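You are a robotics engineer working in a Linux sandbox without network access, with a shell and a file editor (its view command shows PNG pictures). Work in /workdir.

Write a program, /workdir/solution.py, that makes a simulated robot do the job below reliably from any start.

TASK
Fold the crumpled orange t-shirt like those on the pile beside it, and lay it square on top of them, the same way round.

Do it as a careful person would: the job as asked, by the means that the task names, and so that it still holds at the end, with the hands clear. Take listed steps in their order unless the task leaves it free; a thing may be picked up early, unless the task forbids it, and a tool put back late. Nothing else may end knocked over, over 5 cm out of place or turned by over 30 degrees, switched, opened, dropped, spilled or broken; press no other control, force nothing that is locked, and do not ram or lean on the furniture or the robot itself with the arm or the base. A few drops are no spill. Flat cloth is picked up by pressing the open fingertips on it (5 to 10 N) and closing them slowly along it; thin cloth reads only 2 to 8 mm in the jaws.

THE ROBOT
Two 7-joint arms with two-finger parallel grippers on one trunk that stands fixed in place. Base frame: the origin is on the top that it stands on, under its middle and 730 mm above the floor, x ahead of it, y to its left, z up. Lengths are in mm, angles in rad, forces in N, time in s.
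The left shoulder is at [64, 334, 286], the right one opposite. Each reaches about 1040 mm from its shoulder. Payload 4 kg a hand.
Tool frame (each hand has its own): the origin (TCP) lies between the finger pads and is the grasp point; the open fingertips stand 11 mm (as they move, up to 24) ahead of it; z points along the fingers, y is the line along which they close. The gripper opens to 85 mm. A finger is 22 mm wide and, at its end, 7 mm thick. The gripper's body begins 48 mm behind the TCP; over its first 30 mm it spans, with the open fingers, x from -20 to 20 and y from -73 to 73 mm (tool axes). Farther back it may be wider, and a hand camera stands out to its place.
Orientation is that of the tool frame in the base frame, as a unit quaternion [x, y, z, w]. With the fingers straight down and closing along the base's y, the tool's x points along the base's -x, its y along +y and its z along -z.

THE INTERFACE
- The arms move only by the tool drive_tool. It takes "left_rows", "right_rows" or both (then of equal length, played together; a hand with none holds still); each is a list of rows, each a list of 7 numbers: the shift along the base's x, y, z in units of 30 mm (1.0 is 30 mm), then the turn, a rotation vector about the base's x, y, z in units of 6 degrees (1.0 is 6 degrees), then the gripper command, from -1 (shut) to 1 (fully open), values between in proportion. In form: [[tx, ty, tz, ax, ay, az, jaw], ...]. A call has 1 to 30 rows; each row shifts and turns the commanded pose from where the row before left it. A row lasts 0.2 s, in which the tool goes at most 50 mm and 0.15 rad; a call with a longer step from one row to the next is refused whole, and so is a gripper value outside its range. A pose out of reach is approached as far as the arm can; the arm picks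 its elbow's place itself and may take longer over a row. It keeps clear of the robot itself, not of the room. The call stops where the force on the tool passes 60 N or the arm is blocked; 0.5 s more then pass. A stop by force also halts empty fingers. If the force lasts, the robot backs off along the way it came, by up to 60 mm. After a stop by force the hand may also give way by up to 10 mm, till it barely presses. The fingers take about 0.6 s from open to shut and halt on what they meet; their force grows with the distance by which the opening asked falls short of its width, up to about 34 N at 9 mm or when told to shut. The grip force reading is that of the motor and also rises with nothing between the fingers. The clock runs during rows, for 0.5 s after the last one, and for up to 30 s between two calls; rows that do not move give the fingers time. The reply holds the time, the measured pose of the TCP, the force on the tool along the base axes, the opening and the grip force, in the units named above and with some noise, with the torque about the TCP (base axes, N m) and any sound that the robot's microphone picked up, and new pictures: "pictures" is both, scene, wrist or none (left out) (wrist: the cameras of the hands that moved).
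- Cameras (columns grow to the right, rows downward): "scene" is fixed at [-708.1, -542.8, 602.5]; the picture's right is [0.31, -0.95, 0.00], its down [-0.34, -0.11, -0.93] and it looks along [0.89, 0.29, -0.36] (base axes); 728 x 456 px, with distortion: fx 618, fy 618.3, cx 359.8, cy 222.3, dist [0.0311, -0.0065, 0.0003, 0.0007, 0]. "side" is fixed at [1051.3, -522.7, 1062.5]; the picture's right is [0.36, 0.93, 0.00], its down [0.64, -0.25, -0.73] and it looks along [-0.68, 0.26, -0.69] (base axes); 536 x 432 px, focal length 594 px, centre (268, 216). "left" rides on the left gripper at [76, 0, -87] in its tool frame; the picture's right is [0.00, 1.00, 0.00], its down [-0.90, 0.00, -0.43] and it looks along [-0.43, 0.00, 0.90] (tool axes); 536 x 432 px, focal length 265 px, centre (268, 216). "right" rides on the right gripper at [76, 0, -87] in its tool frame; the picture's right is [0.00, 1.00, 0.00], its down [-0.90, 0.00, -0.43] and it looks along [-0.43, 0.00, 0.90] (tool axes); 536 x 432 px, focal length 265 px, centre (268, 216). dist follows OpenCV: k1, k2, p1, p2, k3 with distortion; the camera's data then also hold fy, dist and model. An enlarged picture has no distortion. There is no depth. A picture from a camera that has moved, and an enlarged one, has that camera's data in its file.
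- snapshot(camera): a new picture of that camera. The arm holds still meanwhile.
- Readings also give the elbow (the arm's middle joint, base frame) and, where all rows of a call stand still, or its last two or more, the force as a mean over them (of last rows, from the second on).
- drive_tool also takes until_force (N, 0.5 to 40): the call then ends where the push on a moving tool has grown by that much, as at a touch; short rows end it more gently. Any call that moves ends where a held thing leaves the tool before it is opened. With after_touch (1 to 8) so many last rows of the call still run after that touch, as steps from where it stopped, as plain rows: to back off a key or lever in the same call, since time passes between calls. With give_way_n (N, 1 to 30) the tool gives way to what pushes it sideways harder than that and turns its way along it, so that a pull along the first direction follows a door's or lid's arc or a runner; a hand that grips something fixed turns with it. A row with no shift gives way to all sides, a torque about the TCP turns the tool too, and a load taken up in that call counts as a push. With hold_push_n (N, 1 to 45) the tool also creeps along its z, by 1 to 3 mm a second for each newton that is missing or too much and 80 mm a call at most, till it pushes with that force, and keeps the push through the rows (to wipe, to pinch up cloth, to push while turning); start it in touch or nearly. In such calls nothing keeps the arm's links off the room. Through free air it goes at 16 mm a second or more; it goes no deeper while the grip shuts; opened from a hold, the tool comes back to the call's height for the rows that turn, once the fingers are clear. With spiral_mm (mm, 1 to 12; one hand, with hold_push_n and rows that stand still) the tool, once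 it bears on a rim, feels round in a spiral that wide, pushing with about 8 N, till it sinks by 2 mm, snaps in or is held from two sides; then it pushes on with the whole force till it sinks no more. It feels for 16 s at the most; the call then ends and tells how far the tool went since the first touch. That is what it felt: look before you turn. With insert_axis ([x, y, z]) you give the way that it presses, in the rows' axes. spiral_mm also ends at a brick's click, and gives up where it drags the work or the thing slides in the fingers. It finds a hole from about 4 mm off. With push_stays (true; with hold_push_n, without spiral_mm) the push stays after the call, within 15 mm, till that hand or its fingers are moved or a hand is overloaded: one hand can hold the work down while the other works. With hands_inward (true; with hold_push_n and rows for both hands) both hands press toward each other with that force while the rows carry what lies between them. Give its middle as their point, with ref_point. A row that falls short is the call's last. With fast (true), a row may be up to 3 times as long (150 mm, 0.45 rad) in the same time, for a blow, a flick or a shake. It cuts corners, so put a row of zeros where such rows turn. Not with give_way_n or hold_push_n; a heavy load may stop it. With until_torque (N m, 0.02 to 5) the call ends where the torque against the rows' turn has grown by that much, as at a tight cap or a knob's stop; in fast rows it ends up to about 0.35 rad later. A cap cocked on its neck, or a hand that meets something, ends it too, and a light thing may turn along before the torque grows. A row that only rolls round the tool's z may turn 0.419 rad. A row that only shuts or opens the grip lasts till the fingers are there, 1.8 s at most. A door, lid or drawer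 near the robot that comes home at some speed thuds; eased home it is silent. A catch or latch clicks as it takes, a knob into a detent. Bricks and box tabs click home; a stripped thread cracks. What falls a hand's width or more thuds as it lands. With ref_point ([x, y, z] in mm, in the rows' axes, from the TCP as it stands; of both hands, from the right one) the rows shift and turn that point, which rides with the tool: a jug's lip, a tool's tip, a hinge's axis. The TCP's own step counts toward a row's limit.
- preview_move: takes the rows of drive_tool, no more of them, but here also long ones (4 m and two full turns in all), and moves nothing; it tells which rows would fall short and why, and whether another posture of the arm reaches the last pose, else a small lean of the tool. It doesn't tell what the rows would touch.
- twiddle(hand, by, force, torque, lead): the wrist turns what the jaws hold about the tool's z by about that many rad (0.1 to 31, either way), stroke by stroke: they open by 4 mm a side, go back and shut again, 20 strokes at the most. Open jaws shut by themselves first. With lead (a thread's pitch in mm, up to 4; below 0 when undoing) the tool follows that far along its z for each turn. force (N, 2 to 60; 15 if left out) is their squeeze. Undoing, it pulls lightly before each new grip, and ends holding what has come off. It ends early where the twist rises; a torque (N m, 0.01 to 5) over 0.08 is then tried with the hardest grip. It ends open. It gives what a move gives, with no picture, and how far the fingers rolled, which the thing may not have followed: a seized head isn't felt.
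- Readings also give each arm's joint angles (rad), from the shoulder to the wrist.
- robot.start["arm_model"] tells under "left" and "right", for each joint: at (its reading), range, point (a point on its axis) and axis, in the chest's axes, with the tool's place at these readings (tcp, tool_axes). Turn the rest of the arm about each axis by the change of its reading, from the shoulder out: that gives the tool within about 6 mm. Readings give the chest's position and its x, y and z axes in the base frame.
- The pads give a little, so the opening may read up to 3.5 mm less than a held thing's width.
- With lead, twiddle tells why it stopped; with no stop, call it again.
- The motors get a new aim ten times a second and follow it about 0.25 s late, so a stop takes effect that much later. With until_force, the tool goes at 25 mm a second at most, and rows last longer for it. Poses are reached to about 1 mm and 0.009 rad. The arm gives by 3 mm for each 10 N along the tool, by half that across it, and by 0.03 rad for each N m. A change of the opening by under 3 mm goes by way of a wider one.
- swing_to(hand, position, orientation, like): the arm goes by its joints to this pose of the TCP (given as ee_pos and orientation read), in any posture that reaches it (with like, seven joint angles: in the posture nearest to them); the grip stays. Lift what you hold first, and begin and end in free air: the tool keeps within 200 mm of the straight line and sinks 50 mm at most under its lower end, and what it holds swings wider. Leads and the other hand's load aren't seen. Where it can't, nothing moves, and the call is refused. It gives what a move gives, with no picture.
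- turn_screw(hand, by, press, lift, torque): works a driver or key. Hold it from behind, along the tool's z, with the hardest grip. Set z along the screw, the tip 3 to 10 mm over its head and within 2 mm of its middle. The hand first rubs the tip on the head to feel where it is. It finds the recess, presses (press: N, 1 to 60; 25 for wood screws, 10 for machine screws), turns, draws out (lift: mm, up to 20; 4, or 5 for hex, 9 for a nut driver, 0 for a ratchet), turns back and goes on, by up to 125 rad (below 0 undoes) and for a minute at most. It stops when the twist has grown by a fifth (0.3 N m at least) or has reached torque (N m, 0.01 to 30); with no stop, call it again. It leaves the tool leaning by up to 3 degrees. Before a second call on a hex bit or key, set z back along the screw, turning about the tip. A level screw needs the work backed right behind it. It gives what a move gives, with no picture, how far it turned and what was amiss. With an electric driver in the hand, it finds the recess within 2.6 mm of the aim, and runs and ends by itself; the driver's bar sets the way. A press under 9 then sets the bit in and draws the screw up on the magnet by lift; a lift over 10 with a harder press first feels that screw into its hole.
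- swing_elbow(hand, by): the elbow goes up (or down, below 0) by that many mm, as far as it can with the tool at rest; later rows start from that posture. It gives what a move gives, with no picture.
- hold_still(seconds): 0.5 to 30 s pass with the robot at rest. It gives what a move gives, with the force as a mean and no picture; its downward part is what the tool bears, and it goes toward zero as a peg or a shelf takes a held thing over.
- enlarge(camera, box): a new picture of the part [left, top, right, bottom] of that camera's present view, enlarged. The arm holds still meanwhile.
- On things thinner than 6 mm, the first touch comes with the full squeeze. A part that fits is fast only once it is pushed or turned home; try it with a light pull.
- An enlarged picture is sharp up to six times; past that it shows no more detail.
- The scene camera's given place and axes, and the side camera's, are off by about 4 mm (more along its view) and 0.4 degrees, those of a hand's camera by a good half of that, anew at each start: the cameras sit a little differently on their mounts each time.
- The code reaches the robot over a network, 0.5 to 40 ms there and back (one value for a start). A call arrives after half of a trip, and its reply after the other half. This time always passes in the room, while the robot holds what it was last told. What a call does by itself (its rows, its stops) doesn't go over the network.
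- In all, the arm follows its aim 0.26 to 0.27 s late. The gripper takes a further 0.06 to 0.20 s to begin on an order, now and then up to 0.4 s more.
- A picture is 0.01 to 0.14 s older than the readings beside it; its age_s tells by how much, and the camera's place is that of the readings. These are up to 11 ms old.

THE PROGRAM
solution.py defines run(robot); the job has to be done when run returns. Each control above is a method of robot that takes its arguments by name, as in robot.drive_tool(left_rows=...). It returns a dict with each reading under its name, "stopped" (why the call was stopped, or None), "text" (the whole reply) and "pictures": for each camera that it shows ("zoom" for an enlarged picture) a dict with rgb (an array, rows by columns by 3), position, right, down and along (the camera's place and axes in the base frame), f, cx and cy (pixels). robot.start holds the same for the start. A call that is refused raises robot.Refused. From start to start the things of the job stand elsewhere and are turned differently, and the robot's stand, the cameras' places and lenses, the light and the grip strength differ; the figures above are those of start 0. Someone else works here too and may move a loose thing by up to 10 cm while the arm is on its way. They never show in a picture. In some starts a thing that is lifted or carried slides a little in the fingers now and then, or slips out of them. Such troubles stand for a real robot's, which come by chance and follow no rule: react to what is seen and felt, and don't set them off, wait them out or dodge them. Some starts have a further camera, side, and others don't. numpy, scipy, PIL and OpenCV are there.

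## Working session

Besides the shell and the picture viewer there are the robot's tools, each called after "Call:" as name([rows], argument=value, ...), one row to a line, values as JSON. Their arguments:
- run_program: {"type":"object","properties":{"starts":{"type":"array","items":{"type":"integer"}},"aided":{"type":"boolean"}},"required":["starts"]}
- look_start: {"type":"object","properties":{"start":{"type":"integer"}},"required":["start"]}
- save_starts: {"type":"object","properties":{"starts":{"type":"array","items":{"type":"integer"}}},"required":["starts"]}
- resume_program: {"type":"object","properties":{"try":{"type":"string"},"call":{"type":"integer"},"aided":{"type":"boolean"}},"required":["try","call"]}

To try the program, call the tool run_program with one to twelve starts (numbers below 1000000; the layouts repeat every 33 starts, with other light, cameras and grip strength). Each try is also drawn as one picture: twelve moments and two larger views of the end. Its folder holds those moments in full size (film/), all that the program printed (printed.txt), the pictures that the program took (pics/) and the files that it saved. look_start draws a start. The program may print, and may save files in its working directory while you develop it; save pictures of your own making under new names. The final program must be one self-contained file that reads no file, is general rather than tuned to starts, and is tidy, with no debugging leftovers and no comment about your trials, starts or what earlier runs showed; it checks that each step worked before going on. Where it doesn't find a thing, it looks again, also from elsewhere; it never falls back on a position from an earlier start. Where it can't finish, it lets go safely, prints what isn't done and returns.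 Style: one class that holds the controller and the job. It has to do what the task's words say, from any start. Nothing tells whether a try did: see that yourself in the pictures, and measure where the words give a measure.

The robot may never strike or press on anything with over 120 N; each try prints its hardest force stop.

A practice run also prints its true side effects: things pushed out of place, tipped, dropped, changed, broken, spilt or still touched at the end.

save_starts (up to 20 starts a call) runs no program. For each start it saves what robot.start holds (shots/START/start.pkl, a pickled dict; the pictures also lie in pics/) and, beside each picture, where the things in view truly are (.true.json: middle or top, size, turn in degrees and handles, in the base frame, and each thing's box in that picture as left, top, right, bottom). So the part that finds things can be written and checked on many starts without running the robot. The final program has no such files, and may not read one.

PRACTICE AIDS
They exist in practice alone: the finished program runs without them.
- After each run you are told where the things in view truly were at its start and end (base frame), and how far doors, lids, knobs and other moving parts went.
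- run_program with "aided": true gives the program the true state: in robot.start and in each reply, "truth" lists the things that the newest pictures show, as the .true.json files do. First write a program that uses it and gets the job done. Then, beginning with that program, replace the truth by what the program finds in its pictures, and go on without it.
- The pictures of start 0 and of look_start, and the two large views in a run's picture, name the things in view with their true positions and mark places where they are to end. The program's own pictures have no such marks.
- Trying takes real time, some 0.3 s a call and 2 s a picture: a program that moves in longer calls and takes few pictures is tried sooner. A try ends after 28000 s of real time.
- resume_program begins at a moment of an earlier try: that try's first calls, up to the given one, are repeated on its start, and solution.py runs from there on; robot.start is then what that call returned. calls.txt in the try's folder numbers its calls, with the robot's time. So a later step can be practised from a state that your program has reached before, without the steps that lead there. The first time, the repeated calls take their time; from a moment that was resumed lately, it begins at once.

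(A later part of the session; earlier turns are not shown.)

```bash
cd /workdir; cat dev/mock.py dev/ri.py dev/pl.py; cat runs/012_start43/log.txt; cat runs/012_start43/printed.txt | head -50
```

```text
"""A cheap stand-in for the robot: perfect arms, a one-layer cloth without self-contact, flat-shaded pictures."""
import os
os.environ['OMP_NUM_THREADS'] = os.environ['OPENBLAS_NUM_THREADS'] = '1'
import numpy as np, cv2, pickle, scipy.sparse as sp
from scipy.spatial import Delaunay
from scipy.spatial.transform import Rotation as Rot
cv2.setNumThreads(1)
HANDS = ('left', 'right')
HALF = [(0, 0), (56, 16), (150, -29), (270, -107), (216, -201), (172, -190), (167, -465), (0, -465)]
KEY = [(-167, -465), (167, -465), (270, -107), (-270, -107), (0, 0)]
# robot place in the table frame and its turn
LAY = {}
for s in (2, 6, 18, 21, 25, 26, 30): LAY[s] = (-303, -248, 0)
for s in (4, 5, 8, 9, 10, 12, 14, 16, 20, 22, 28, 31, 32): LAY[s] = (-403, -247, 0)
LAY.update({11: (-503, -247, 0), 0: (-303, -298, 45), 17: (-404, -298, 45), 24: (-253, -297, 45), 27: (-353, -298, 45), 19: (-703, -348, 45),
            29: (-603, -347, 45), 3: (-753, -398, 45), 13: (-753, -398, 45), 15: (-753, -298, 45), 1: (-703, -247, -45), 23: (-503, -247, -45), 7: (-203, -148, -90)})
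TABLE = np.array([(180, 150), (180, -650), (-885, -650), (-1020, -515), (-1020, 150)], float)


def R2(a): return np.array([[np.cos(a), -np.sin(a)], [np.sin(a), np.cos(a)]])


def mesh(h=24):
    out = np.array(HALF[:-1] + [(-x, y) for x, y in HALF[-2:0:-1]], float)
    pts = []
    for a, b in zip(out, np.roll(out, -1, 0)):
        n = max(1, round(np.linalg.norm(b - a) / h)); pts += [a + (b - a) * i / n for i in range(n)]
    c = out.astype(np.float32)
    for j, y in enumerate(np.arange(-10, -480, -h * .87)):
        for x in np.arange(-288, 290, h) + (j % 2) * h / 2:
            if cv2.pointPolygonTest(c, (float(x), float(y)), True) > h * .55: pts.append((x, y))
    pts = np.array(pts); tri = Delaunay(pts).simplices
    tri = np.array([t for t in tri if cv2.pointPolygonTest(c, tuple(map(float, pts[t].mean(0))), True) > 2])
    return pts, tri


class Cloth:
    def __init__(self, bend=12.):
        self.uv, self.tri = mesh(); n = self.n = len(self.uv); self.dt = dt = .0125
        ed = {}
        for t in self.tri:
            for i in range(3): ed.setdefault(tuple(sorted((t[i], t[(i + 1) % 3]))), []).append(t[(i + 2) % 3])
        E = np.array(list(ed)); m = len(E)
        self.D = sp.csr_matrix((np.tile([1., -1], m), (np.repeat(np.arange(m), 2), E.ravel())), (m, n)); self.DT = self.D.T.tocsr()
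        self.L = np.linalg.norm(self.D @ self.uv, axis=1); B = np.zeros((n, n))
        for (a, b), o in ed.items():
            if len(o) == 2:
                ids = [a, b, *o]; w = np.linalg.svd(np.vstack([self.uv[ids].T, np.ones(4)]))[2][-1]; B[np.ix_(ids, ids)] += np.outer(w, w)
        self.k = 60.; self.A = np.eye(n) + self.k * (self.DT @ self.D).toarray() + bend * dt * dt * 200 * B
        self.pins = {}; self.inv = {}; self.key = [int(np.argmin(np.linalg.norm(self.uv - k, axis=1))) for k in KEY]
        self.x = np.column_stack([self.uv, np.full(n, 2.)]); self.v = np.zeros((n, 3)); self.air = np.zeros(n); self.t = 0; self.calm = 0

    def step(self, targets, ground):
        dt = self.dt; ids = np.concatenate([p[0] for p in self.pins.values()] + [np.zeros(0, int)]); key = tuple(ids)
        if key not in self.inv:
            A = self.A.copy(); A[ids, ids] += 3000; self.inv = {key: np.linalg.inv(A).astype(np.float32)}
        y = self.x + dt * self.v * .985; y[:, 2] -= 9810 * dt * dt; base = y.copy()
        for h, (i, off) in self.pins.items(): base[i] += 3000 * (targets[h][0] + off @ targets[h][1].T)
        g = ground(self.x); lam = getattr(self, 'lam', np.zeros((self.n, 3))); x = self.x + dt * self.v
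        for it in range(8):
            d = self.D @ x; d *= (self.k * self.L / np.sqrt((d * d).sum(1) + 1e-9))[:, None]
            x = self.x + self.inv[key] @ (base + lam + self.DT @ d - self.Ax).astype(np.float32) if it else None
            if x is None:
                self.Ax = self.A @ self.x; self.Ax[ids] += 3000 * self.x[ids]
                x = self.x + self.inv[key] @ (base + lam + self.DT @ d - self.Ax).astype(np.float32)
            lam[:, 2] = np.maximum(0, lam[:, 2] + 1.5 * (g - x[:, 2])); lam[:, :2] -= 1.5 * (x - self.x)[:, :2]
            lam[:, :2] *= np.minimum(1, .6 * lam[:, 2] / np.sqrt((lam[:, :2] ** 2).sum(1) + 1e-12))[:, None]
        x[:, 2] = np.maximum(x[:, 2], np.minimum(g, self.x[:, 2] + 6) - 1)
        self.lam = lam; self.v = (x - self.x) / dt; self.x = x; self.t += dt; self.air[x[:, 2] > g + 18] = self.t


class Refused(Exception): pass


class Robot:
    Refused = Refused

    def __init__(self, start, S=None, render=None, seed=0):
        self.S, self.render, self.rng = S, render, np.random.default_rng(seed + start)
        s0 = pickle.load(open(f'/workdir/shots/{start % 33}/start.pkl', 'rb')); x, y, a = LAY[start % 33]; a = np.radians(a)
        self.to_base = lambda p: (np.asarray(p, float) - (x, y)) @ R2(a)
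        self.table, self.pile, self.pile_yaw = self.to_base(TABLE), self.to_base((0, 0)), -a
        self.p = {h: np.array(s0[h + '_ee_pos'], float) for h in HANDS}; self.r = {h: Rot.from_quat(s0[h + '_orientation']) for h in HANDS}
        self.w = {h: 85. for h in HANDS}; self.t = 0; self.awake_t = 0; self.awake = False; self.worst = []; self.frames = []; self.ncall = 0; self.hook = None
        self.c = c = Cloth()
        import json, glob
        tr = [t for f in glob.glob(f'/workdir/shots/{start % 33}/pics/*.true.json') for t in (lambda j: j if isinstance(j, list) else j.get('things', j.get('truth')))(json.load(open(f))) if 'crew' in t['name']][0]
        cen, tip = np.array(tr['centre'][:2]), np.array(tr['own_corners'][3][:2]); u = (tip - cen) / np.linalg.norm(tip - cen)
        # a heap: zigzag pleats both ways, with one sleeve sticking out
        d = c.uv - KEY[3]; e1 = np.array([.8, -.6]); s, n = d @ e1, d @ np.array([.6, .8])
        zig = lambda v, w: w / 2 - np.abs((v + w / 2) % (2 * w) - w)
        al = np.where(s < 150, 150 - s, zig(s - 150, 130)); ac = zig(n, 130)
        c.x = np.column_stack([cen + al[:, None] * u + ac[:, None] * np.array([-u[1], u[0]]), 3 + s * .06 + np.abs(n) * .05 * (s > 80)])
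        self.start = self.reply(None, HANDS); self.start['pictures'] = self.pictures(HANDS) if render else {}

    def ground(self, x):
        q = (x[:, :2] - self.pile) @ R2(self.pile_yaw); g = np.where((np.abs(q[:, 0]) < 122) & (np.abs(q[:, 1]) < 107), 64., 2.)
        return g

    def off_table(self):
        t = self.table.astype(np.float32); return max(-cv2.pointPolygonTest(t, tuple(map(float, p[:2])), True) for p in self.c.x[::3] if p[2] < 30) if (self.c.x[::3, 2] < 30).any() else -99

    def pictures(self, cams): return {h: self.render(self, h) for h in cams} if self.render else {}

    def reply(self, pictures, moved):
        c = self.c; r = {'stopped': None, 'text': '', 't': round(self.t, 1), 'pictures': self.pictures(moved) if pictures in ('wrist', 'both') else {}}
        for h in HANDS:
            held = h in c.pins
            r.update({h + '_ee_pos': self.p[h].round(1).tolist(), h + '_orientation': self.r[h].as_quat().tolist(), h + '_width': max(self.w[h], 3. if held else .1),
                      h + '_grasp_force': 35. * (self.w[h] < 3), h + '_wrist_force': [0, 0, 0], h + '_joint angles': [0] * 7, h + '_elbow': self.elbow(h)})
        box = cv2.boxPoints(cv2.minAreaRect(c.x[:, :2].astype(np.float32)))
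        r['truth'] = [{'name': 'crew', 'centre': c.x.mean(0).round().tolist(), 'own_corners': c.x[c.key[:4]].round().tolist(), 'neck': c.x[c.key[4]].round().tolist(),
                       'corners': np.column_stack([box, 0 * box[:, 0]]).round().tolist(), 'lies_open': .9, 'top_z': c.x[:, 2].max().round()},
                      {'name': 'folded', 'centre': [*self.pile, 52], 'yaw': 90 + np.degrees(self.pile_yaw)}]
        return r

    def elbow(self, h):
        S = self.S; f = S.ShirtFolder.__new__(S.ShirtFolder); f.reply = {h + '_ee_pos': self.p[h], h + '_orientation': self.r[h].as_quat()}
        return S.arm_shape(h, f.measured(h))[0][1].tolist()

    def check(self):
        S = self.S
        if S is None: return
        poses = {}
        for h in HANDS:
            f = S.ShirtFolder.__new__(S.ShirtFolder); f.reply = {h + '_ee_pos': self.p[h], h + '_orientation': self.r[h].as_quat()}; poses[h] = f.measured(h)
        m = S.margins(poses)
        if m.min() < -3: self.worst.append((self.ncall, round(self.t, 1), int(m.argmin()), round(m.min())))

    def advance(self, goals, dur):
        c = self.c; n = max(1, round(dur / c.dt)); start = {h: (self.p[h].copy(), self.r[h]) for h in HANDS}
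        if c.pins: c.calm = 0
        if self.awake and c.calm < 80:
            rv = {h: (goals[h][1] * start[h][1].inv()).as_rotvec() for h in goals}
            for i in range(1, n + 1):
                tg = {h: (start[h][0] + (goals[h][0] - start[h][0]) * i / n, (Rot.from_rotvec(rv[h] * i / n) * start[h][1]).as_matrix()) if h in goals else (start[h][0], start[h][1].as_matrix()) for h in c.pins}
                c.step(tg, self.ground); c.calm += 1
        for h in goals: self.p[h], self.r[h] = goals[h]
        self.t += dur; self.awake_t += dur * self.awake; self.check()

    def jaw(self, h, w):
        c = self.c
        if w < 3 <= self.w[h]:
            M = self.r[h].as_matrix(); loc = (c.x - self.p[h]) @ M; self.w[h] = 36
            i = np.where((np.abs(loc[:, 0]) < 17) & (np.abs(loc[:, 1]) < self.w[h] / 2 + 2) & (loc[:, 2] < 30) & (loc[:, 2] > -10))[0]
            if len(i) and (not self.awake or any(self.p[k][2] > 150 for k in c.pins)):
                corner = min(c.key[:4], key=lambda k: np.linalg.norm(c.x[k] - self.p[h]) - .3 * max([np.linalg.norm(c.uv[k] - c.uv[v[0][0]]) for v in c.pins.values()] + [0]))
                if np.linalg.norm(c.x[corner] - self.p[h]) < 90: i = np.where(np.linalg.norm(c.uv - c.uv[corner], axis=1) < 36)[0]; loc[i] = np.clip(loc[i] - loc[i].mean(0), -15, 15) + (0, 0, 18)
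            if len(i):
                off = loc[i].copy(); off[:, 2] = np.minimum(off[:, 2], 21) - .3 * (self.w[h] / 2 - np.abs(off[:, 1])); off[:, 1] *= .8
                c.pins[h] = (i, off); self.awake = True
        if w > 8 and h in c.pins: del c.pins[h]
        self.w[h] = w

    def drive_tool(self, left_rows=None, right_rows=None, pictures=None, fast=False, hold_push_n=None, until_force=None):
        rows = {h: np.array(r, float) for h, r in (('left', left_rows), ('right', right_rows)) if r is not None}; self.ncall += 1
        n = {len(r) for r in rows.values()}; assert len(n) == 1 and 1 <= min(n) <= 30, n
        assert not (fast and hold_push_n)
        for r in rows.values():
            assert np.isfinite(r).all() and np.abs(r[:, 6]).max() <= 1
            assert np.linalg.norm(r[:, :3], axis=1).max() * 30 <= 50 * (3 if fast else 1) and np.radians(np.linalg.norm(r[:, 3:6], axis=1).max() * 6) <= .15 * (3 if fast else 1), r
        if hold_push_n:
            for h in rows:
                z = self.r[h].apply([0, 0, 1]); gap = self.p[h][2] - 24 * -z[2] - self.ground(self.p[h][None])[0] + 2
                self.advance({h: (self.p[h] + z * gap / -z[2], self.r[h])}, max(.1, gap / 20))
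        for i in range(min(n)):
            goals = {h: (self.p[h] + 30 * r[i, :3], Rot.from_rotvec(r[i, 3:6] * 6, degrees=True) * self.r[h]) for h, r in rows.items()}
            dw = max(abs((r[i, 6] + 1) * 42.5 - self.w[h]) for h, r in rows.items()); still = all(np.abs(r[i, :6]).max() < 1e-6 for r in rows.values())
            for h, r in rows.items():
                self.jaw(h, (r[i, 6] + 1) * 42.5)
                if goals[h][0][2] < 12: self.worst.append((self.ncall, 'table', h, goals[h][0].round()))
            self.advance(goals, .7 if still and dw > 2 else .2)
            if self.hook: self.hook(self)
        self.advance({}, .5); self.frames.append((self.ncall, self.t, self.c.x.copy(), self.c.air.copy(), {h: self.p[h].copy() for h in HANDS}))
        return self.reply(pictures, list(rows))

    def swing_to(self, hand, position, orientation, like=None):
        S = self.S; f = S.ShirtFolder.__new__(S.ShirtFolder); ends = []; self.ncall += 1
        for p, q in ((self.p[hand], self.r[hand].as_quat()), (position, orientation)):
            f.reply = {hand + '_ee_pos': p, hand + '_orientation': q}; ends.append(f.measured(hand))
        ends = np.array(ends); base = S.SHOULDER[hand][:2]; az = S.azimuth(hand, ends); rad = S.length(ends[:, :2] - base)
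        dur = 1 + max(abs(az[1] - az[0]), abs(np.diff(ends[:, 3] - az)[0])) / .4; n = round(dur / .2)
        for s in (1 - np.cos(np.pi * np.arange(1, n + 1) / n)) / 2:
            pose = S.blend(*ends, s); a = S.blend(*az, s); pose[:2] = base + S.blend(*rad, s) * S.heading(a)
            pose[4:] = S.blend(R2(a - az[0]) @ ends[0, 4:], R2(a - az[1]) @ ends[1, 4:], s)
            self.advance({hand: (pose[:3], S.rotation(pose))}, .2)
        return self.reply(None, [])

    def snapshot(self, camera):
        self.t += .05; r = self.reply(None, [])
        if camera in HANDS: r['pictures'] = self.pictures([camera])
        return r

    def enlarge(self, camera, box):
        self.t += .05; r = self.reply(None, [])
        if self.render: r['pictures'] = {'zoom': self.render(self, camera, box)}
        return r

    def hold_still(self, seconds):
        self.advance({}, seconds); return self.reply(None, [])

    def film(self, path, pick=None, cols=8, scale=5.):
        tiles = []
        for k, t, x, air, p in (self.frames if pick is None else [self.frames[i] for i in pick]):
            px = lambda q: (np.stack([800 - q[..., 1], 1000 - q[..., 0]], -1) / scale).astype(np.int32)
            im = np.full((int(1800 / scale), int(1600 / scale), 3), 60, np.uint8); cv2.fillPoly(im, [px(self.table)], (120, 165, 200))
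            cv2.fillPoly(im, [px(self.pile + np.array([(122, 107), (122, -107), (-122, -107), (-122, 107)]) @ R2(self.pile_yaw).T)], (30, 60, 150))
            T = self.c.tri; nz = np.cross(x[T[:, 1]] - x[T[:, 0]], x[T[:, 2]] - x[T[:, 0]])[:, 2]
            for i in np.lexsort((x[T, 2].mean(1), air[T].mean(1))):
                col = (45, 100, 220) if nz[i] > 0 else (160, 90, 60)
                if self.c.uv[T[i], 1].mean() > -40 and abs(self.c.uv[T[i], 0].mean()) < 70: col = (0, 255, 255)
                cv2.fillConvexPoly(im, px(x[T[i]]), col)
            for c in ((60, 330), (60, -330), (0, 0)): cv2.circle(im, tuple(map(int, px(np.array(c, float)))), int(46 / scale), (230, 230, 230), -1)
            for h, c in zip(HANDS, ((60, 330), (60, -330))):
                cv2.line(im, tuple(map(int, px(np.array(c, float)))), tuple(map(int, px(p[h]))), (255, 255, 255), 1); cv2.putText(im, '%d' % p[h][2], tuple(map(int, px(p[h]))), 0, .35, (0, 255, 0))
            cv2.putText(im, f'#{k} {t:.0f}s', (3, 14), 0, .45, (255, 255, 255)); tiles.append(im)
        while len(tiles) % cols: tiles.append(0 * tiles[0])
        cv2.imwrite(path, np.vstack([np.hstack(tiles[i:i + cols]) for i in range(0, len(tiles), cols)]))
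"""Mock runs in which the cloth is put into its ideal state after each drape; draws the plans."""
< truncated lines 220-372 >
...[[413.0, -349.0, 192.0], [457.0, -320.0, 237.0], [300.0, 1.0, 13.0], [288.0, -7.0, 9.0]], 'top_z': 300.0, 'own_corners': [[350.0, -211.0, 14.0], [300.0, 1.0, 13.0], [416.0, -97.0, 5.0], [440.0, -305.0, 287.0]], 'lies_open': 0.24, 'neck': [399.0, -287.0, 40.0]}
  drape ['left', 'right'] least margin 28.0 at (np.int64(31), np.int64(70)) lean 0.04
#14 [243 t=47.5 cpu 0.0] drive_tool n=12 {'pictures': 'wrist', 'fast': True}
     l [ 78.  59. 400.] [-1.24  0.    0.  ] err [-0.8  0.1 -0.5] 0.2 F[0.3, -0.4, -0.1] w1.8 g36.1 q[ 1.07 -0.1  -0.37  1.65 -0.04  1.59 -0.2 ]
     r [ 233. -396.  400.] [-1.24  0.   -0.02] err [0.1 0.3 0. ] 0.3 F[0.4, 0.5, 0.4] w3.2 g35.9 q[-0.37 -0.32 -0.01  1.81  0.01  1.64 -0.88]
     TRUTH {'centre': [149.0, -166.0, 240.0], 'corners': [[238.0, -418.0, 387.0], [238.0, -418.0, 387.0], [77.0, 84.0, 380.0], [59.0, 76.0, 383.0]], 'top_z': 393.0, 'own_corners': [[155.0, -108.0, 130.0], [70.0, 86.0, 387.0], [116.0, -48.0, 30.0], [237.0, -413.0, 378.0]], 'lies_open': 0.23, 'neck': [181.0, -305.0, 133.0]}
SHOT hang spread 14
#15 [292 t=51.8 cpu 0.0] drive_tool n=16 {}
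     l [369. 159. 155.] [-1.24 -0.01  0.  ] err [-0.3  2.   0.1] 0.5 F[0.8, -0.4, -0.5] w24.2 g0.0 q[ 0.57  0.32  0.09  2.04 -0.04  0.8   0.78]
     r [ 522. -297.  156.] [-1.25  0.01 -0.03] err [-1.5  0.8  1. ] 0.3 F[-0.8, -0.2, 0.0] w24.2 g0.0 q[-0.06  0.53 -0.23  1.69  0.18  0.94 -1.48]
     TRUTH {'centre': [359.0, -96.0, 8.0], 'corners': [[335.0, -313.0, 8.0], [564.0, -316.0, 2.0], [367.0, 155.0, 71.0], [117.0, -37.0, 8.0]], 'top_z': 78.0, 'own_corners': [[270.0, -57.0, 2.0], [367.0, 155.0, 71.0], [123.0, -48.0, 1.0], [559.0, -316.0, 10.0]], 'lies_open': 0.65, 'neck': [290.0, -274.0, 2.0]}
#16 [297 t=54.7 cpu 0.0] drive_tool n=8 {'pictures': 'wrist', 'fast': True}
     l [504. 445. 400.] [0.25 0.09 0.02] err [-1.2  1.2 -0.4] 0.3 F[-0.8, 0.2, -0.5] w24.2 g0.0 q[ 0.12  0.29  0.55  1.25 -0.17  1.54  0.15]
     r [ 221. -246.  379.] [0.47 0.27 0.14] err [-0.8  0.3 -0.6] 0.3 F[-0.3, -0.4, -0.6] w85.1 g0.1 q[ 0.25 -0.56 -0.07  2.02 -0.09  1.38  0.17]
     TRUTH {'centre': [359.0, -96.0, 8.0], 'corners': [[335.0, -313.0, 8.0], [564.0, -316.0, 2.0], [367.0, 155.0, 71.0], [117.0, -37.0, 8.0]], 'top_z': 78.0, 'own_corners': [[270.0, -57.0, 2.0], [367.0, 155.0, 71.0], [123.0, -48.0, 1.0], [559.0, -316.0, 10.0]], 'lies_open': 0.65, 'neck': [290.0, -274.0, 2.0]}
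SHOT after spread 16
  > find_print (array([ 333.41, -177.79,   -2.11]), np.float32(0.6005879))
  extents [[-79.0, 71.0], [-137.0, 99.0], [-230.0, 106.0], [-296.0, 97.0], [-263.0, 76.0]] widths [[-128.0, 171.0], [-211.0, 243.0], [-236.0, 238.0], [-160.0, 171.0]] abcdn [[116.0, -72.0], [141.0, -303.0], [247.0, -4.0], [-265.0, 4.0], [-12.0, 105.0]]
  > find_print (array([ 333.41, -177.79,   -2.11]), np.float32(0.6005879))
  > fit_outline (array([ 335.76, -182.93,   -2.07]), np.float64(0.8838628214556608))
STAGE halve [array([ 335.76, -182.93,   -2.07]), np.True_, 0.0]
#17 [302 t=58.9 cpu 0.4] drive_tool n=11 {'pictures': 'wrist', 'fast': True}
     l [ 182. -160.   94.] [ 1.07  0.   -0.  ] err [0.2 0.8 3. ] 0.3 F[-0.3, -0.6, 0.1] w84.9 g0.1 q[ 1.61  0.72  0.47  1.61 -0.39  0.9  -2.07]
     r [ 437. -301.   90.] [ 1.06 -0.    0.  ] err [ 1.1 -0.  -1. ] 0.5 F[0.1, -0.7, -0.5] w85.1 g0.0 q[ 0.14  0.49  0.1   2.04 -0.08  0.62  1.07]
     TRUTH {'centre': [359.0, -96.0, 8.0], 'corners': [[335.0, -313.0, 8.0], [564.0, -316.0, 2.0], [367.0, 155.0, 71.0], [117.0, -37.0, 8.0]], 'top_z': 78.0, 'own_corners': [[270.0, -57.0, 2.0], [367.0, 155.0, 71.0], [123.0, -48.0, 1.0], [559.0, -316.0, 10.0]], 'lies_open': 0.65, 'neck': [290.0, -274.0, 2.0]}
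SHOT hover halve 17
#18 [400 t=67.6 cpu 0.0] drive_tool n=10 {}
     l [ 185. -163.   26.] [ 1.07  0.   -0.01] err [ 3.  -1.3  6.4] 0.7 F[1.5, -0.6, 8.9] w4.2 g34.1 q[ 1.57  0.83  0.41  1.65 -0.45  0.74 -2.01]
     r [ 437. -300.   26.] [ 1.06 -0.    0.  ] err [0.5 1.2 6.2] 0.5 F[-2.9, 1.8, 15.5] w6.3 g4.2 q[ 0.12  0.64  0.06  2.08 -0.1   0.42  1.09]
     TRUTH {'centre': [358.0, -98.0, 7.0], 'corners': [[342.0, -308.0, 5.0], [561.0, -317.0, 2.0], [385.0, 147.0, 63.0], [110.0, -61.0, 2.0]], 'top_z': 78.0, 'own_corners': [[269.0, -58.0, 2.0], [368.0, 155.0, 71.0], [113.0, -71.0, 1.0], [553.0, -320.0, 6.0]], 'lies_open': 0.64, 'neck': [297.0, -268.0, 2.0]}
  drape ['left', 'right'] least margin 29.0 at (np.int64(35), np.int64(70)) lean 0.01
#19 [445 t=70.6 cpu 0.0] drive_tool n=11 {'pictures': 'wrist', 'fast': True}
     l [144. -23. 457.] [ 0.6  -0.   -0.01] err [0.1 0.  0.7] 0.4 F[1.0, -1.2, 0.3] w3.3 g34.2 q[ 1.73  0.12  0.48  1.26 -0.06  1.76 -1.87]
     r [ 304. -257.  456.] [ 0.6 -0.   0. ] err [-0.1  1.1  0.3] 0.4 F[-1.6, 2.3, -0.4] w3.5 g35.6 q[ 0.41 -0.13  0.1   1.5   0.01  1.77  0.3 ]
     TRUTH {'centre': [240.0, -132.0, 274.0], 'corners': [[303.0, -297.0, 307.0], [364.0, -280.0, 321.0], [192.0, 21.0, 25.0], [132.0, -7.0, 309.0]], 'top_z': 450.0, 'own_corners': [[294.0, -274.0, 32.0], [192.0, 21.0, 25.0], [136.0, -26.0, 320.0], [354.0, -288.0, 328.0]], 'lies_open': 0.16, 'neck': [196.0, -166.0, 430.0]}
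SHOT hang halve 19
#20 snapshot {'camera': 'scene'}
     TRUTH {'centre': [241.0, -132.0, 274.0], 'corners': [[303.0, -297.0, 306.0], [364.0, -279.0, 321.0], [186.0, 18.0, 24.0], [130.0, -9.0, 309.0]], 'top_z': 450.0, 'own_corners': [[308.0, -269.0, 31.0], [186.0, 18.0, 24.0], [136.0, -26.0, 320.0], [354.0, -287.0, 328.0]], 'lies_open': 0.15, 'neck': [196.0, -167.0, 430.0]}
#21 snapshot {'camera': 'side'}
     TRUTH {'centre': [242.0, -132.0, 274.0], 'corners': [[309.0, -298.0, 310.0], [363.0, -279.0, 321.0], [181.0, 16.0, 24.0], [130.0, -11.0, 309.0]], 'top_z': 450.0, 'own_corners': [[320.0, -265.0, 30.0], [181.0, 16.0, 24.0], [136.0, -26.0, 320.0], [353.0, -287.0, 328.0]], 'lies_open': 0.15, 'neck': [196.0, -167.0, 430.0]}
#22 [531 t=77.7 cpu 0.0] drive_tool n=30 {}
     l [201.  15.  65.] [ 0.6   0.   -0.01] err [  1.   -0.6 -28.1] 0.5 F[1.0, -0.1, -0.1] w23.6 g0.1 q[ 1.52  0.53  0.5   2.19 -0.51  0.52 -1.23]
     r [ 362. -221.   64.] [0.6 0.  0. ] err [  1.   -0.9 -29.2] 0.3 F[0.2, -0.1, 0.8] w24.7 g0.1 q[ 0.37  0.47  0.04  2.25 -0.06  0.42  0.32]
     TRUTH {'centre': [344.0, -60.0, 9.0], 'corners': [[336.0, -257.0, 5.0], [524.0, -152.0, 16.0], [340.0, 138.0, 19.0], [181.0, 31.0, 2.0]], 'top_z': 34.0, 'own_corners': [[334.0, -247.0, 2.0], [191.0, 34.0, 2.0], [274.0, 84.0, 5.0], [463.0, -233.0, 1.0]], 'lies_open': 0.45, 'neck': [248.0, -129.0, 5.0]}
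#23 [536 t=79.3 cpu 0.0] drive_tool n=1 {}
     l [201.  14.  95.] [ 0.6   0.   -0.01] err [ 1.7 -1.   1.7] 0.3 F[0.1, 0.9, 0.1] w23.6 g0.1 q[ 1.57  0.46  0.57  2.16 -0.43  0.62 -1.3 ]
     r [ 362. -220.   92.] [ 0.6 -0.   0. ] err [ 1.   0.3 -0.8] 0.4 F[0.8, 0.1, -0.3] w24.7 g0.0 q[ 0.38  0.4   0.05  2.22 -0.05  0.52  0.31]
     TRUTH {'centre': [344.0, -60.0, 9.0], 'corners': [[336.0, -257.0, 5.0], [524.0, -152.0, 16.0], [340.0, 138.0, 19.0], [181.0, 31.0, 2.0]], 'top_z': 34.0, 'own_corners': [[334.0, -247.0, 2.0], [191.0, 34.0, 2.0], [274.0, 84.0, 5.0], [463.0, -233.0, 1.0]], 'lies_open': 0.45, 'neck': [248.0, -129.0, 5.0]}
#24 [541 t=82.6 cpu 0.0] drive_tool n=9 {'pictures': 'wrist', 'fast': True}
     l [508. 443. 400.] [0.25 0.1  0.02] err [ 2.3 -0.9 -0.1] 0.4 F[0.2, 0.1, 0.1] w23.6 g0.1 q[ 0.31  0.34  0.86  1.25 -0.28  1.57  0.24]
     r [ 200. -191.  381.] [0.77 0.25 0.25] err [0.  0.5 0.6] 0.3 F[-0.5, 0.3, -0.5] w85.1 g0.1 q[ 0.51 -0.56 -0.08  2.04 -0.12  1.32  0.2 ]
     TRUTH {'centre': [344.0, -60.0, 9.0], 'corners': [[336.0, -257.0, 5.0], [524.0, -152.0, 16.0], [340.0, 138.0, 19.0], [181.0, 31.0, 2.0]], 'top_z': 34.0, 'own_corners': [[334.0, -247.0, 2.0], [191.0, 34.0, 2.0], [274.0, 84.0, 5.0], [463.0, -233.0, 1.0]], 'lies_open': 0.45, 'neck': [248.0, -129.0, 5.0]}
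#25 [543 t=86.4 cpu 0.0] swing_to n=0 {}
     l [506. 443. 400.] [0.25 0.1  0.03] err [-0.2 -0.5 -0.5] 0.1 F[1.2, 0.4, -0.7] w23.6 g0.1 q[-0.24  0.28  0.01  1.24 -0.    1.52  0.  ]
     r [ 200. -191.  381.] [0.77 0.25 0.25] err [0.  0.6 0.6] 0.3 F[1.1, 0.2, 0.3] w85.1 g0.0 q[ 0.51 -0.56 -0.08  2.04 -0.12  1.32  0.2 ]
     TRUTH {'centre': [344.0, -60.0, 9.0], 'corners': [[336.0, -257.0, 5.0], [524.0, -152.0, 16.0], [340.0, 138.0, 19.0], [181.0, 31.0, 2.0]], 'top_z': 34.0, 'own_corners': [[334.0, -247.0, 2.0], [191.0, 34.0, 2.0], [274.0, 84.0, 5.0], [463.0, -233.0, 1.0]], 'lies_open': 0.45, 'neck': [248.0, -129.0, 5.0]}
SHOT after halve 25
#26 snapshot {'camera': 'scene'}
     TRUTH {'centre': [344.0, -60.0, 9.0], 'corners': [[336.0, -257.0, 5.0], [524.0, -152.0, 16.0], [340.0, 138.0, 19.0], [181.0, 31.0, 2.0]], 'top_z': 34.0, 'own_corners': [[334.0, -247.0, 2.0], [191.0, 34.0, 2.0], [274.0, 84.0, 5.0], [463.0, -233.0, 1.0]], 'lies_open': 0.45, 'neck': [248.0, -129.0, 5.0]}
#27 snapshot {'camera': 'side'}
     TRUTH {'centre': [344.0, -60.0, 9.0], 'corners': [[336.0, -257.0, 5.0], [524.0, -152.0, 16.0], [340.0, 138.0, 19.0], [181.0, 31.0, 2.0]], 'top_z': 34.0, 'own_corners': [[334.0, -247.0, 2.0], [191.0, 34.0, 2.0], [274.0, 84.0, 5.0], [463.0, -233.0, 1.0]], 'lies_open': 0.45, 'neck': [248.0, -129.0, 5.0]}
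  > find_print (array([316.01, -77.69,  -2.55]), np.float32(0.42107263))
  extents [[-137.0, 88.0], [-139.0, 90.0], [-142.0, 89.0], [-140.0, 82.0], [-139.0, 69.0]] widths [[-173.0, 173.0], [-210.0, 172.0], [-180.0, 171.0], [-161.0, 152.0]] abcdn [[-150.0, 80.0], [163.0, 41.0], [157.0, -56.0], [-211.0, -35.0], [-4.0, 85.0]]
  > find_print (array([316.01, -77.69,  -2.55]), np.float32(0.42107263))
STAGE lay_on_pile [array([316.01, -77.69,  -2.55]), 0.0]
#28 [550 t=90.1 cpu 0.3] drive_tool n=13 {'pictures': 'wrist', 'fast': True}
     l [362.  81.  91.] [ 0.59 -0.    0.  ] err [0.7 0.5 0.4] 0.2 F[-0.8, -1.0, -0.2] w85.1 g0.1 q[ 0.62  0.51 -0.09  1.99  0.08  0.64 -1.36]
     r [194. -31.  92.] [ 3.74  0.   -0.  ] err [-0.3  0.5  1.1] 0.3 F[-0.7, 0.4, 0.5] w85.1 g0.0 q[ 0.92  0.43 -0.29  2.19  0.24  0.55  2.35]
     TRUTH {'centre': [344.0, -60.0, 9.0], 'corners': [[336.0, -257.0, 5.0], [524.0, -152.0, 16.0], [340.0, 138.0, 19.0], [181.0, 31.0, 2.0]], 'top_z': 34.0, 'own_corners': [[334.0, -247.0, 2.0], [191.0, 34.0, 2.0], [274.0, 84.0, 5.0], [463.0, -233.0, 1.0]], 'lies_open': 0.45, 'neck': [248.0, -129.0, 5.0]}
SHOT hover lay_on_pile 28
#29 [688 t=98.2 cpu 0.0] drive_tool n=10 {}
     l [364.  80.  28.] [ 0.59  0.   -0.01] err [ 2.3 -1.   7.8] 0.4 F[0.1, 1.0, 15.8] w6.4 g5.3 q[ 0.63  0.65 -0.07  2.04  0.09  0.44 -1.37]
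     r [196. -32.  27.] [3.73 0.01 0.  ] err [1.8 0.  7.3] 0.5 F[1.5, -2.7, 16.7] w6.7 g7.5 q[ 1.01  0.6  -0.18  2.25  0.35  0.32  2.24]
     TRUTH {'centre': [340.0, -55.0, 9.0], 'corners': [[327.0, -248.0, 6.0], [516.0, -145.0, 18.0], [352.0, 126.0, 11.0], [181.0, 17.0, 2.0]], 'top_z': 33.0, 'own_corners': [[325.0, -238.0, 2.0], [189.0, 24.0, 6.0], [280.0, 83.0, 5.0], [454.0, -227.0, 1.0]], 'lies_open': 0.43, 'neck': [240.0, -118.0, 5.0]}
  drape ['left', 'right'] least margin 24.0 at (np.int64(0), np.int64(61)) lean 0.57
#30 [786 t=102.5 cpu 0.0] drive_tool n=15 {'pictures': 'wrist', 'fast': True}
     l [511. 289. 463.] [-0.01  0.08 -0.06] err [0.3 2.5 1.4] 0.2 F[1.1, 0.3, -0.1] w3.6 g35.8 q[-0.13  0.31 -0.29  1.    0.04  1.75 -0.13]
     r [314. 286. 463.] [3.13 0.22 0.53] err [ 0.1 -1.7  2. ] 0.3 F[0.7, -0.2, 0.2] w4.2 g35.6 q[ 1.02  0.49 -0.33  0.89  0.22  1.21  1.84]
     TRUTH {'centre': [424.0, 285.0, 315.0], 'corners': [[520.0, 237.0, 169.0], [521.0, 330.0, 415.0], [338.0, 340.0, 253.0], [284.0, 300.0, 295.0]], 'top_z': 460.0, 'own_corners': [[370.0, 349.0, 184.0], [334.0, 315.0, 378.0], [446.0, 319.0, 391.0], [378.0, 247.0, 82.0]], 'lies_open': 0.13, 'neck': [303.0, 302.0, 350.0]}
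SHOT hang lay_on_pile 30
#31 snapshot {'camera': 'scene'}
     TRUTH {'centre': [424.0, 285.0, 315.0], 'corners': [[520.0, 239.0, 169.0], [521.0, 330.0, 415.0], [337.0, 341.0, 253.0], [284.0, 300.0, 295.0]], 'top_z': 460.0, 'own_corners': [[370.0, 351.0, 184.0], [334.0, 316.0, 378.0], [446.0, 319.0, 391.0], [378.0, 251.0, 82.0]], 'lies_open': 0.13, 'neck': [303.0, 303.0, 350.0]}
#32 snapshot {'camera': 'side'}
     TRUTH {'centre': [424.0, 287.0, 315.0], 'corners': [[520.0, 243.0, 168.0], [521.0, 330.0, 415.0], [343.0, 348.0, 232.0], [284.0, 302.0, 295.0]], 'top_z': 460.0, 'own_corners': [[369.0, 353.0, 185.0], [334.0, 316.0, 378.0], [446.0, 319.0, 391.0], [379.0, 256.0, 81.0]], 'lies_open': 0.12, 'neck': [303.0, 304.0, 350.0]}
#33 [879 t=108.8 cpu 0.0] drive_tool n=26 {}
     l [513. 337. 145.] [-0.01  0.18 -0.1 ] err [2.2 0.5 1. ] 0.0 F[0.2, -0.9, -0.5] w24.0 g0.0 q[-0.35  0.46 -0.35  1.91  0.07  0.62  0.  ]
     r [316. 338. 145.] [3.13 0.09 0.22] err [2.3 0.1 0.3] 0.3 F[0.4, -0.3, 0.0] w24.0 g0.1 q[ 1.1   0.96 -0.28  0.9   0.27  1.07  1.79]
     TRUTH {'centre': [429.0, 247.0, 77.0], 'corners': [[519.0, 154.0, 93.0], [537.0, 337.0, 75.0], [316.0, 354.0, 69.0], [303.0, 141.0, 68.0]], 'top_z': 112.0, 'own_corners': [[366.0, 254.0, 64.0], [339.0, 284.0, 64.0], [448.0, 293.0, 70.0], [385.0, 279.0, 64.0]], 'lies_open': 0.29, 'neck': [299.0, 253.0, 65.0]}
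#34 [889 t=113.2 cpu 0.1] drive_tool n=15 {'pictures': 'wrist', 'fast': True}
     l [299. 269. 330.] [-0.26  0.43 -0.12] err [0.2 1.4 0.3] 0.3 F[-0.4, 0.4, -0.3] w85.2 g0.2 q[-0.47 -0.53 -0.3   2.2  -0.38  1.07  0.56]
     r [ 507. -444.  397.] [-0.25  0.1  -0.02] err [ 1.5 -0.7 -3.4] 0.4 F[0.1, -0.7, -0.4] w23.8 g0.0 q[ 0.1   0.29  0.52  1.26 -0.17  1.53  0.14]
     TRUTH {'centre': [429.0, 247.0, 77.0], 'corners': [[519.0, 154.0, 93.0], [537.0, 337.0, 75.0], [316.0, 354.0, 69.0], [303.0, 141.0, 68.0]], 'top_z': 112.0, 'own_corners': [[366.0, 254.0, 64.0], [339.0, 284.0, 64.0], [448.0, 293.0, 70.0], [385.0, 279.0, 64.0]], 'lies_open': 0.29, 'neck': [299.0, 253.0, 65.0]}
SHOT after lay_on_pile 34
#35 snapshot {'camera': 'scene'}
     TRUTH {'centre': [429.0, 247.0, 77.0], 'corners': [[519.0, 154.0, 93.0], [537.0, 337.0, 75.0], [316.0, 354.0, 69.0], [303.0, 141.0, 68.0]], 'top_z': 112.0, 'own_corners': [[366.0, 254.0, 64.0], [339.0, 284.0, 64.0], [448.0, 293.0, 70.0], [385.0, 279.0, 64.0]], 'lies_open': 0.29, 'neck': [299.0, 253.0, 65.0]}
#36 snapshot {'camera': 'side'}
     TRUTH {'centre': [429.0, 247.0, 77.0], 'corners': [[519.0, 154.0, 93.0], [537.0, 337.0, 75.0], [316.0, 354.0, 69.0], [303.0, 141.0, 68.0]], 'top_z': 112.0, 'own_corners': [[366.0, 254.0, 64.0], [339.0, 284.0, 64.0], [448.0, 293.0, 70.0], [385.0, 279.0, 64.0]], 'lies_open': 0.29, 'neck': [299.0, 253.0, 65.0]}
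  > find_print (array([409.81, 242.05,   3.13]), np.float32(0.6289034))
  extents [[0.0, 0.0], [-145.0, 112.0], [-144.0, 116.0], [-145.0, 110.0], [0.0, 0.0]] widths [[-103.0, 107.0], [-106.0, 111.0], [-107.0, 118.0], [-108.0, 117.0]] abcdn [[11.0, 44.0], [41.0, 71.0], [52.0, -37.0], [37.0, 25.0], [9.0, 111.0]]
  END print [-3. -3.] -0.01 out 36.0 abcdn [[9.0, 41.0], [39.0, 68.0], [48.0, -41.0], [34.0, 22.0], [7.0, 108.0]]
  > find_print (array([409.81, 242.05,   3.13]), np.float32(0.6289034))
variant 9
['pick_up', 'spread', 'halve', 'lay_on_pile']
```

View /workdir/runs/012_start43/film.png

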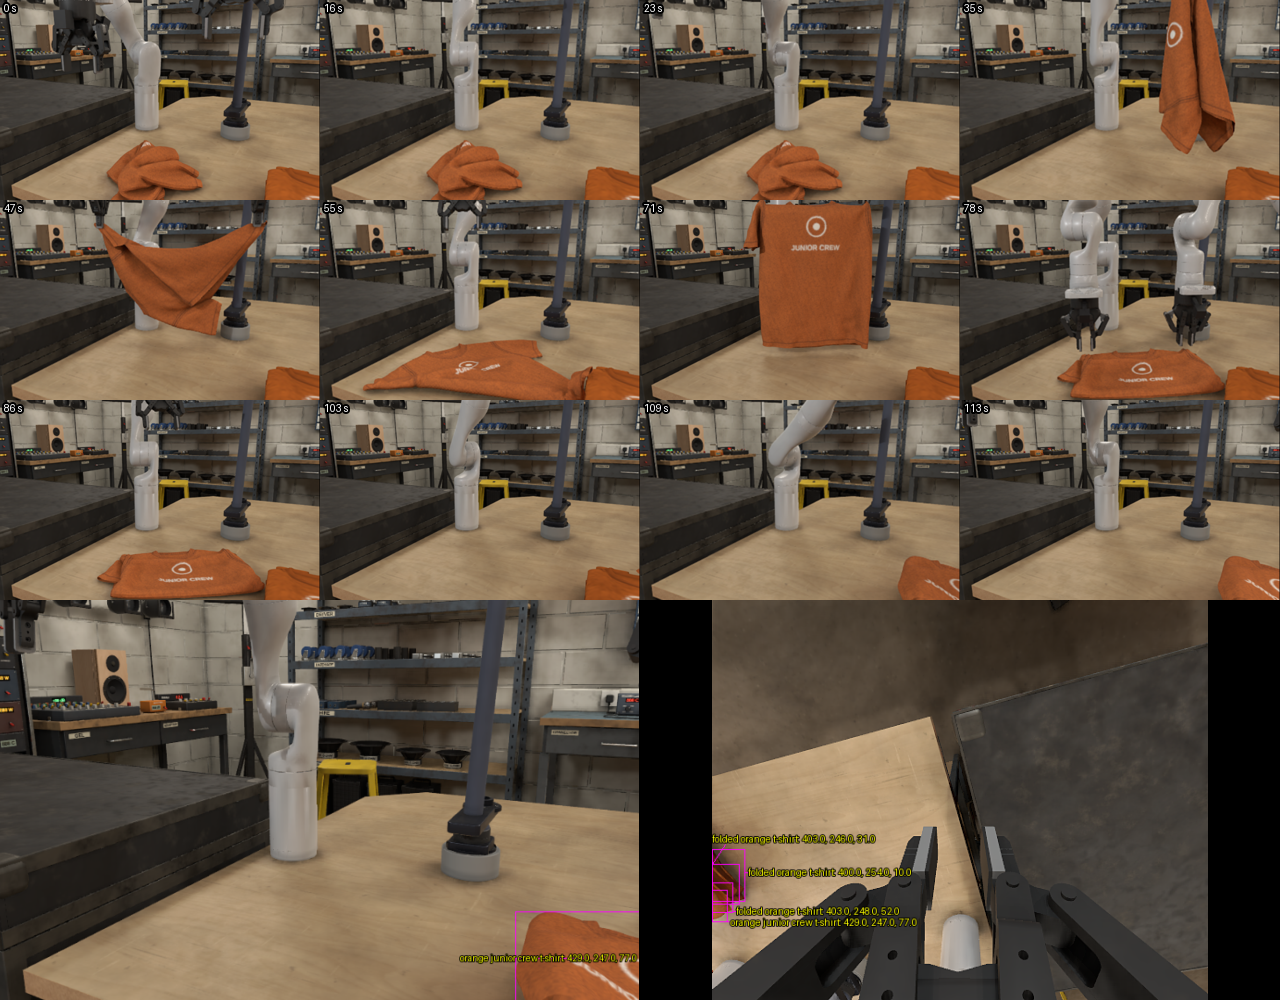

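```bash
cd /workdir; cat dev/ri.py dev/pl.py dev/sh.py; cat runs/012_start43/printed.txt | cut -c1-600; ls runs/012_start*/ | grep -c pics; find runs -name '*.png' | grep -v film.png | sed 's#/[^/]*$##' | sort | uniq -c
```

```text
"""Mock runs in which the cloth is put into its ideal state after each drape; draws the plans."""
import sys,os,time,importlib.util
sys.path.insert(0,'/workdir/dev')
import mock, numpy as np, cv2
from render import render
spec=importlib.util.spec_from_file_location('S','/workdir/solution.py'); S=importlib.util.module_from_spec(spec); spec.loader.exec_module(S)
log=[]
def put(self,r,frame,kind):
    c=r.c; p=c.uv+(0,98); z=np.full(len(p),3.); air=np.zeros(len(p))
    if kind>=1:
        low=p[:,1]<-122; p[low,1]=-244-p[low,1]; air[~low]=2
    if kind==2:
        out=np.abs(p[:,0])>107; p[out,0]=np.sign(p[out,0])*214-p[out,0]; air[out]=-2; z+=66
    if kind==0:
        h=S.DIAGONAL_HOLDS; n=S.heading(S.bearing(h[1]-h[0])+np.pi/2); d=(p-h[0])@n; p[d>0]-=2*d[d>0,None]*n; air[d<=0]=2
    c.x=np.column_stack([S.placed(p,frame),z]); c.v*=0; c.air=air; c.calm=999; c.pins={}
base=S.ShirtFolder.drape
def drape(self,ways,pace):
    s=self.slack(ways); loc=sys._getframe(1).f_locals; f=sys._getframe(1)
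    while f.f_code.co_name not in ('spread','refold'): f=f.f_back
    frame=f.f_locals['diagonal'] if f.f_code.co_name=='spread' else f.f_locals['frame']; kind=0 if f.f_code.co_name=='spread' else 1 if f.f_back.f_code.co_name=='halve' else 2
    log.append((kind,frame,ways,round(s.min()),tuple(map(int,np.unravel_index(s.argmin(),s.shape))),round(max(S.length(w[:,4:]).max() for w in ways.values()),2),round(min(S.length(w[:,:2]-S.SHOULDER[h][:2]).min() for h,w in ways.items()))))
    base(self,ways,pace); put(self,self.robot,frame,kind)
S.ShirtFolder.drape=drape
tiles=[]
for s in map(int,sys.argv[1:]):
    d=f'/tmp/mock/{s}'; os.makedirs(d,exist_ok=True); os.chdir(d); t=time.time(); log.clear()
    r=mock.Robot(s,S,render); S.run(r); w={}
    for e in r.worst:
        k=(e[0],e[2]); w[k]=min(w.get(k,0),e[3]) if e[1]!='table' else 'table'
    print(f'start {s}: t={r.t:.0f} awake={r.awake_t:.0f} calls={r.ncall} wall={time.time()-t:.0f}',w,[l[3:] for l in log],flush=True)
    px=lambda q:(np.stack([750-q[...,1],950-q[...,0]],-1)/3.6).astype(np.int32)
    im=np.full((360,400,3),60,np.uint8); cv2.fillPoly(im,[px(r.table)],(120,165,200))
    cv2.fillPoly(im,[px(r.pile+np.array([(122,107),(122,-107),(-122,-107),(-122,107)])@mock.R2(r.pile_yaw).T)],(30,60,150))
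    for c in ((60,330),(60,-330),(0,0)): cv2.circle(im,tuple(map(int,px(np.array(c,float)))),13,(230,230,230),-1)
    for kind,frame,ways,*_ in log[:3]:
        col=[(255,0,0),(0,130,0),(0,0,255)][kind]
        poly=[np.vstack([S.HEM,(172,-92),(216,-103),S.SLEEVE_TIP,S.SHOULDERS,S.SLEEVE_TIP*S.MIRROR]),np.vstack([S.CHEST[:2],S.SHOULDERS,S.CHEST[-2:]]),S.PACKET*np.array([(1,1),(1,-1),(-1,-1),(-1,1)])][kind]
        cv2.polylines(im,[px(S.placed(poly,frame))],True,col,2)
        for h,way in ways.items():
            cv2.polylines(im,[px(way)],False,col,1); cv2.putText(im,h[0].upper(),tuple(map(int,px(way[-1]))),0,.45,(255,255,255),1); cv2.circle(im,tuple(map(int,px(way[0]))),3,col,-1)
    cv2.putText(im,str(s),(4,18),0,.6,(0,255,0),2); tiles.append(im)
while len(tiles)%4: tiles.append(0*tiles[0])
cv2.imwrite('/workdir/dev/o.png',np.vstack([np.hstack(tiles[i:i+4]) for i in range(0,len(tiles),4)]))
"""Planning alone, on the true table; draws the plans."""
import sys,os,time,importlib.util,io
sys.path.insert(0,'/workdir/dev')
import mock, numpy as np, cv2
spec=importlib.util.spec_from_file_location('S','/workdir/solution.py'); S=importlib.util.module_from_spec(spec); spec.loader.exec_module(S)
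np.set_printoptions(precision=2,suppress=True,linewidth=200)
def folder(s):
    x,y,a=mock.LAY[s]; a=np.radians(a); tb=lambda p:(np.asarray(p,float)-(x,y))@mock.R2(a)
    f=S.ShirtFolder.__new__(S.ShirtFolder); f.area=S.grid((300,0),900,5.); T=tb(mock.TABLE)
    m=np.zeros(f.area.shape[:2],np.uint8); cv2.fillPoly(m,[((T-f.area[0,0])/5).round().astype(np.int32)[:,::-1]],1); f.table=S.depth_inside(m>0,5.)
    f.pile=np.array([*tb((0,0)),S.wrap(np.pi-a)]); f.pile_top=62.; f.openings={}; f.halvings={}; f.T=T; return f
def poses(frame,moment):
    P={}
    for h,(u,v,z,t) in moment.items():
        xy=S.placed([(u,v)],frame)[0]; yaw=S.facing(h,xy,frame[2]+t,2.6); P[h]=S.posed(h,xy,z,yaw) if z else S.pinch_pose(h,xy,yaw)
    return P
if __name__=='__main__':
  tiles=[]
  for s in map(int,sys.argv[1:]):
    f=folder(s); calls=[]; base=S.ShirtFolder.site
    def site(self,cloth,over,stages,near):
        r=base(self,cloth,over,stages,near); calls.append((r,cloth,stages)); return r
    f.site=site.__get__(f); t=time.time(); f.plan(); t=time.time()-t
    px=lambda q:(np.stack([750-q[...,1],900-q[...,0]],-1)/3.4).astype(np.int32)
    im=np.full((310,440,3),60,np.uint8); cv2.fillPoly(im,[px(f.T)],(120,165,200))
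    cv2.fillPoly(im,[px(S.placed(S.PACKET*np.array([(1,1),(1,-1),(-1,-1),(-1,1)]),f.pile))],(30,60,150))
    for c in ((60,330),(60,-330),(0,0)): cv2.circle(im,tuple(map(int,px(np.array(c,float)))),14,(230,230,230),-1)
    hv=min(f.halvings.values(),key=lambda v:v[0]); op=min(f.openings.values(),key=lambda v:v[0])
    print(s,'t %.1f'%t,'halvings',[round(v[0]) for v in f.halvings.values()],'openings',{k:round(v[0]) for k,v in f.openings.items()})
    for name,frame,col in (('trail',op[1],(0,200,200)),('diag',op[2],(255,0,0)),('half',hv[1],(0,130,0))):
        (cost,_),cloth,stages=[c for c in calls if c[0][1] is frame][0]
        poly={'diag':np.vstack([(172,-200),(172,-92),(216,-103),S.SLEEVE_TIP,S.SHOULDERS,S.SLEEVE_TIP*S.MIRROR]),'half':np.vstack([S.CHEST[:2],S.SHOULDERS,S.CHEST[-2:]]),'trail':np.array([(0,0),(0,370.)])}[name]
        cv2.polylines(im,[px(S.placed(poly,frame))],name=='half',col,2); out=[]
        for m in stages:
            P=poses(frame,m); sl=f.slack(P); out.append('%d(m%d@%d l%.1f)'%(f.strain(frame[None],m)[0],sl.min(),sl.argmin(),max(S.length(p[4:]) for p in P.values())))
            for h,p in P.items(): cv2.putText(im,h[0].upper() if p[2]<30 else h[0],tuple(map(int,px(p)+(-4,4))),0,.42,tuple(c*.7 for c in col),1)
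        print('    ',name,round(cost),*out)
    cv2.putText(im,str(s),(4,18),0,.6,(0,255,0),2); tiles.append(im)
  while len(tiles)%4: tiles.append(0*tiles[0])
  cv2.imwrite('/workdir/dev/o.png',np.vstack([np.hstack(tiles[i:i+4]) for i in range(0,len(tiles),4)]))
# top views of the table from the wrist pictures: sh.py out x0 x1 y0 y1 scale cols files
import sys,numpy as np,cv2,json
sys.path.insert(0,'dev')
from mos import load,ortho,proj
def top(files,x0=-50,x1=-680,y0=370,y1=-370,sc=1.5,z=6):
    X,Y=np.meshgrid(np.arange(x0,x1,-sc),np.arange(y0,y1,-sc),indexing='ij'); P=np.dstack([X,Y,0*X+z]); A=0;W=1e-9
    for f in files:
        p=load(f[:-4]); uv,d=proj(p,P)
        ok=(d>1)&(uv[...,0]>0)&(uv[...,0]<535)&(uv[...,1]>0)&((uv[...,1]<252)|((abs(uv[...,0]-268)<85)&(uv[...,1]<370)))
        w=ok*(300/np.linalg.norm(P-p['position'],axis=-1))**30; A=A+ortho(p,P)*w[...,None]; W=W+w*1e9/1e9
    W=np.where(W>1.0001e-9,W-1e-9,1) ; return np.clip(A/W[...,None],0,255).astype(np.uint8)
def top(files,x0=-50,x1=-680,y0=370,y1=-370,sc=1.5,z=6):
    X,Y=np.meshgrid(np.arange(x0,x1,-sc),np.arange(y0,y1,-sc),indexing='ij'); P=np.dstack([X,Y,0*X+z]); A=np.zeros(P.shape,np.uint8); B=np.full(X.shape,1e9)
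    for f in files:
        p=load(f[:-4]); uv,d=proj(p,P)
        ok=(d>1)&(uv[...,0]>0)&(uv[...,0]<535)&(uv[...,1]>0)&((uv[...,1]<252)|((abs(uv[...,0]-268)<85)&(uv[...,1]<370)))
        r=np.where(ok,np.linalg.norm(P-p['position'],axis=-1),2e9); m=r<B; A[m]=ortho(p,P)[m]; B[m]=r[m]
    return A
def sheet(tiles,cols,out='dev/o.png'):
    while len(tiles)%cols: tiles.append(0*tiles[0])
    cv2.imwrite(out,np.vstack([np.hstack(tiles[i:i+cols]) for i in range(0,len(tiles),cols)])[:,:,::-1])
def shots(run):
    """tag -> wrist pictures and truth just before the SHOT note"""
    import glob,re
    pics=sorted(glob.glob(run+'/pics/*.png'))[4 if glob.glob(run+'/pics/000_side.png') else 3:]; groups={}
    for f in pics: groups.setdefault(f.split('/')[-1][:3],[]).append(f)
    wr=[[f for f in g if 'left' in f or 'right' in f] for g in groups.values()]; wr=[w for w in wr if w]
    res=[];cur=None;truth=None;k=0
    for l in open(run+'/log.txt'):
        if 'TRUTH' in l: truth=eval(l[l.index('{'):])
        if l.startswith('#') and ("'camera': 'left'" in l or "'camera': 'right'" in l): k+=1
        if l.startswith('#') and 'pictures' in l: pend=True; cur=l
        if l.startswith('SHOT') and cur: res.append((l[5:].strip(),truth)); cur=None
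    return wr,res
if __name__=='__main__':
    import glob
    tiles=[]
    for run in sorted(glob.glob(sys.argv[1])):
        wr,res=shots(run)
        for i in map(int,sys.argv[2].split(',')):
            if i>=len(wr): continue
            a=top(wr[i],sc=float(sys.argv[4])); cv2.putText(a,run[5:]+' '+str(i),(4,16),0,.55,(0,255,0),1); tiles.append(a)
    sheet(tiles,int(sys.argv[3]))
variant 9
['pick_up', 'spread', 'halve', 'lay_on_pile']
0
```

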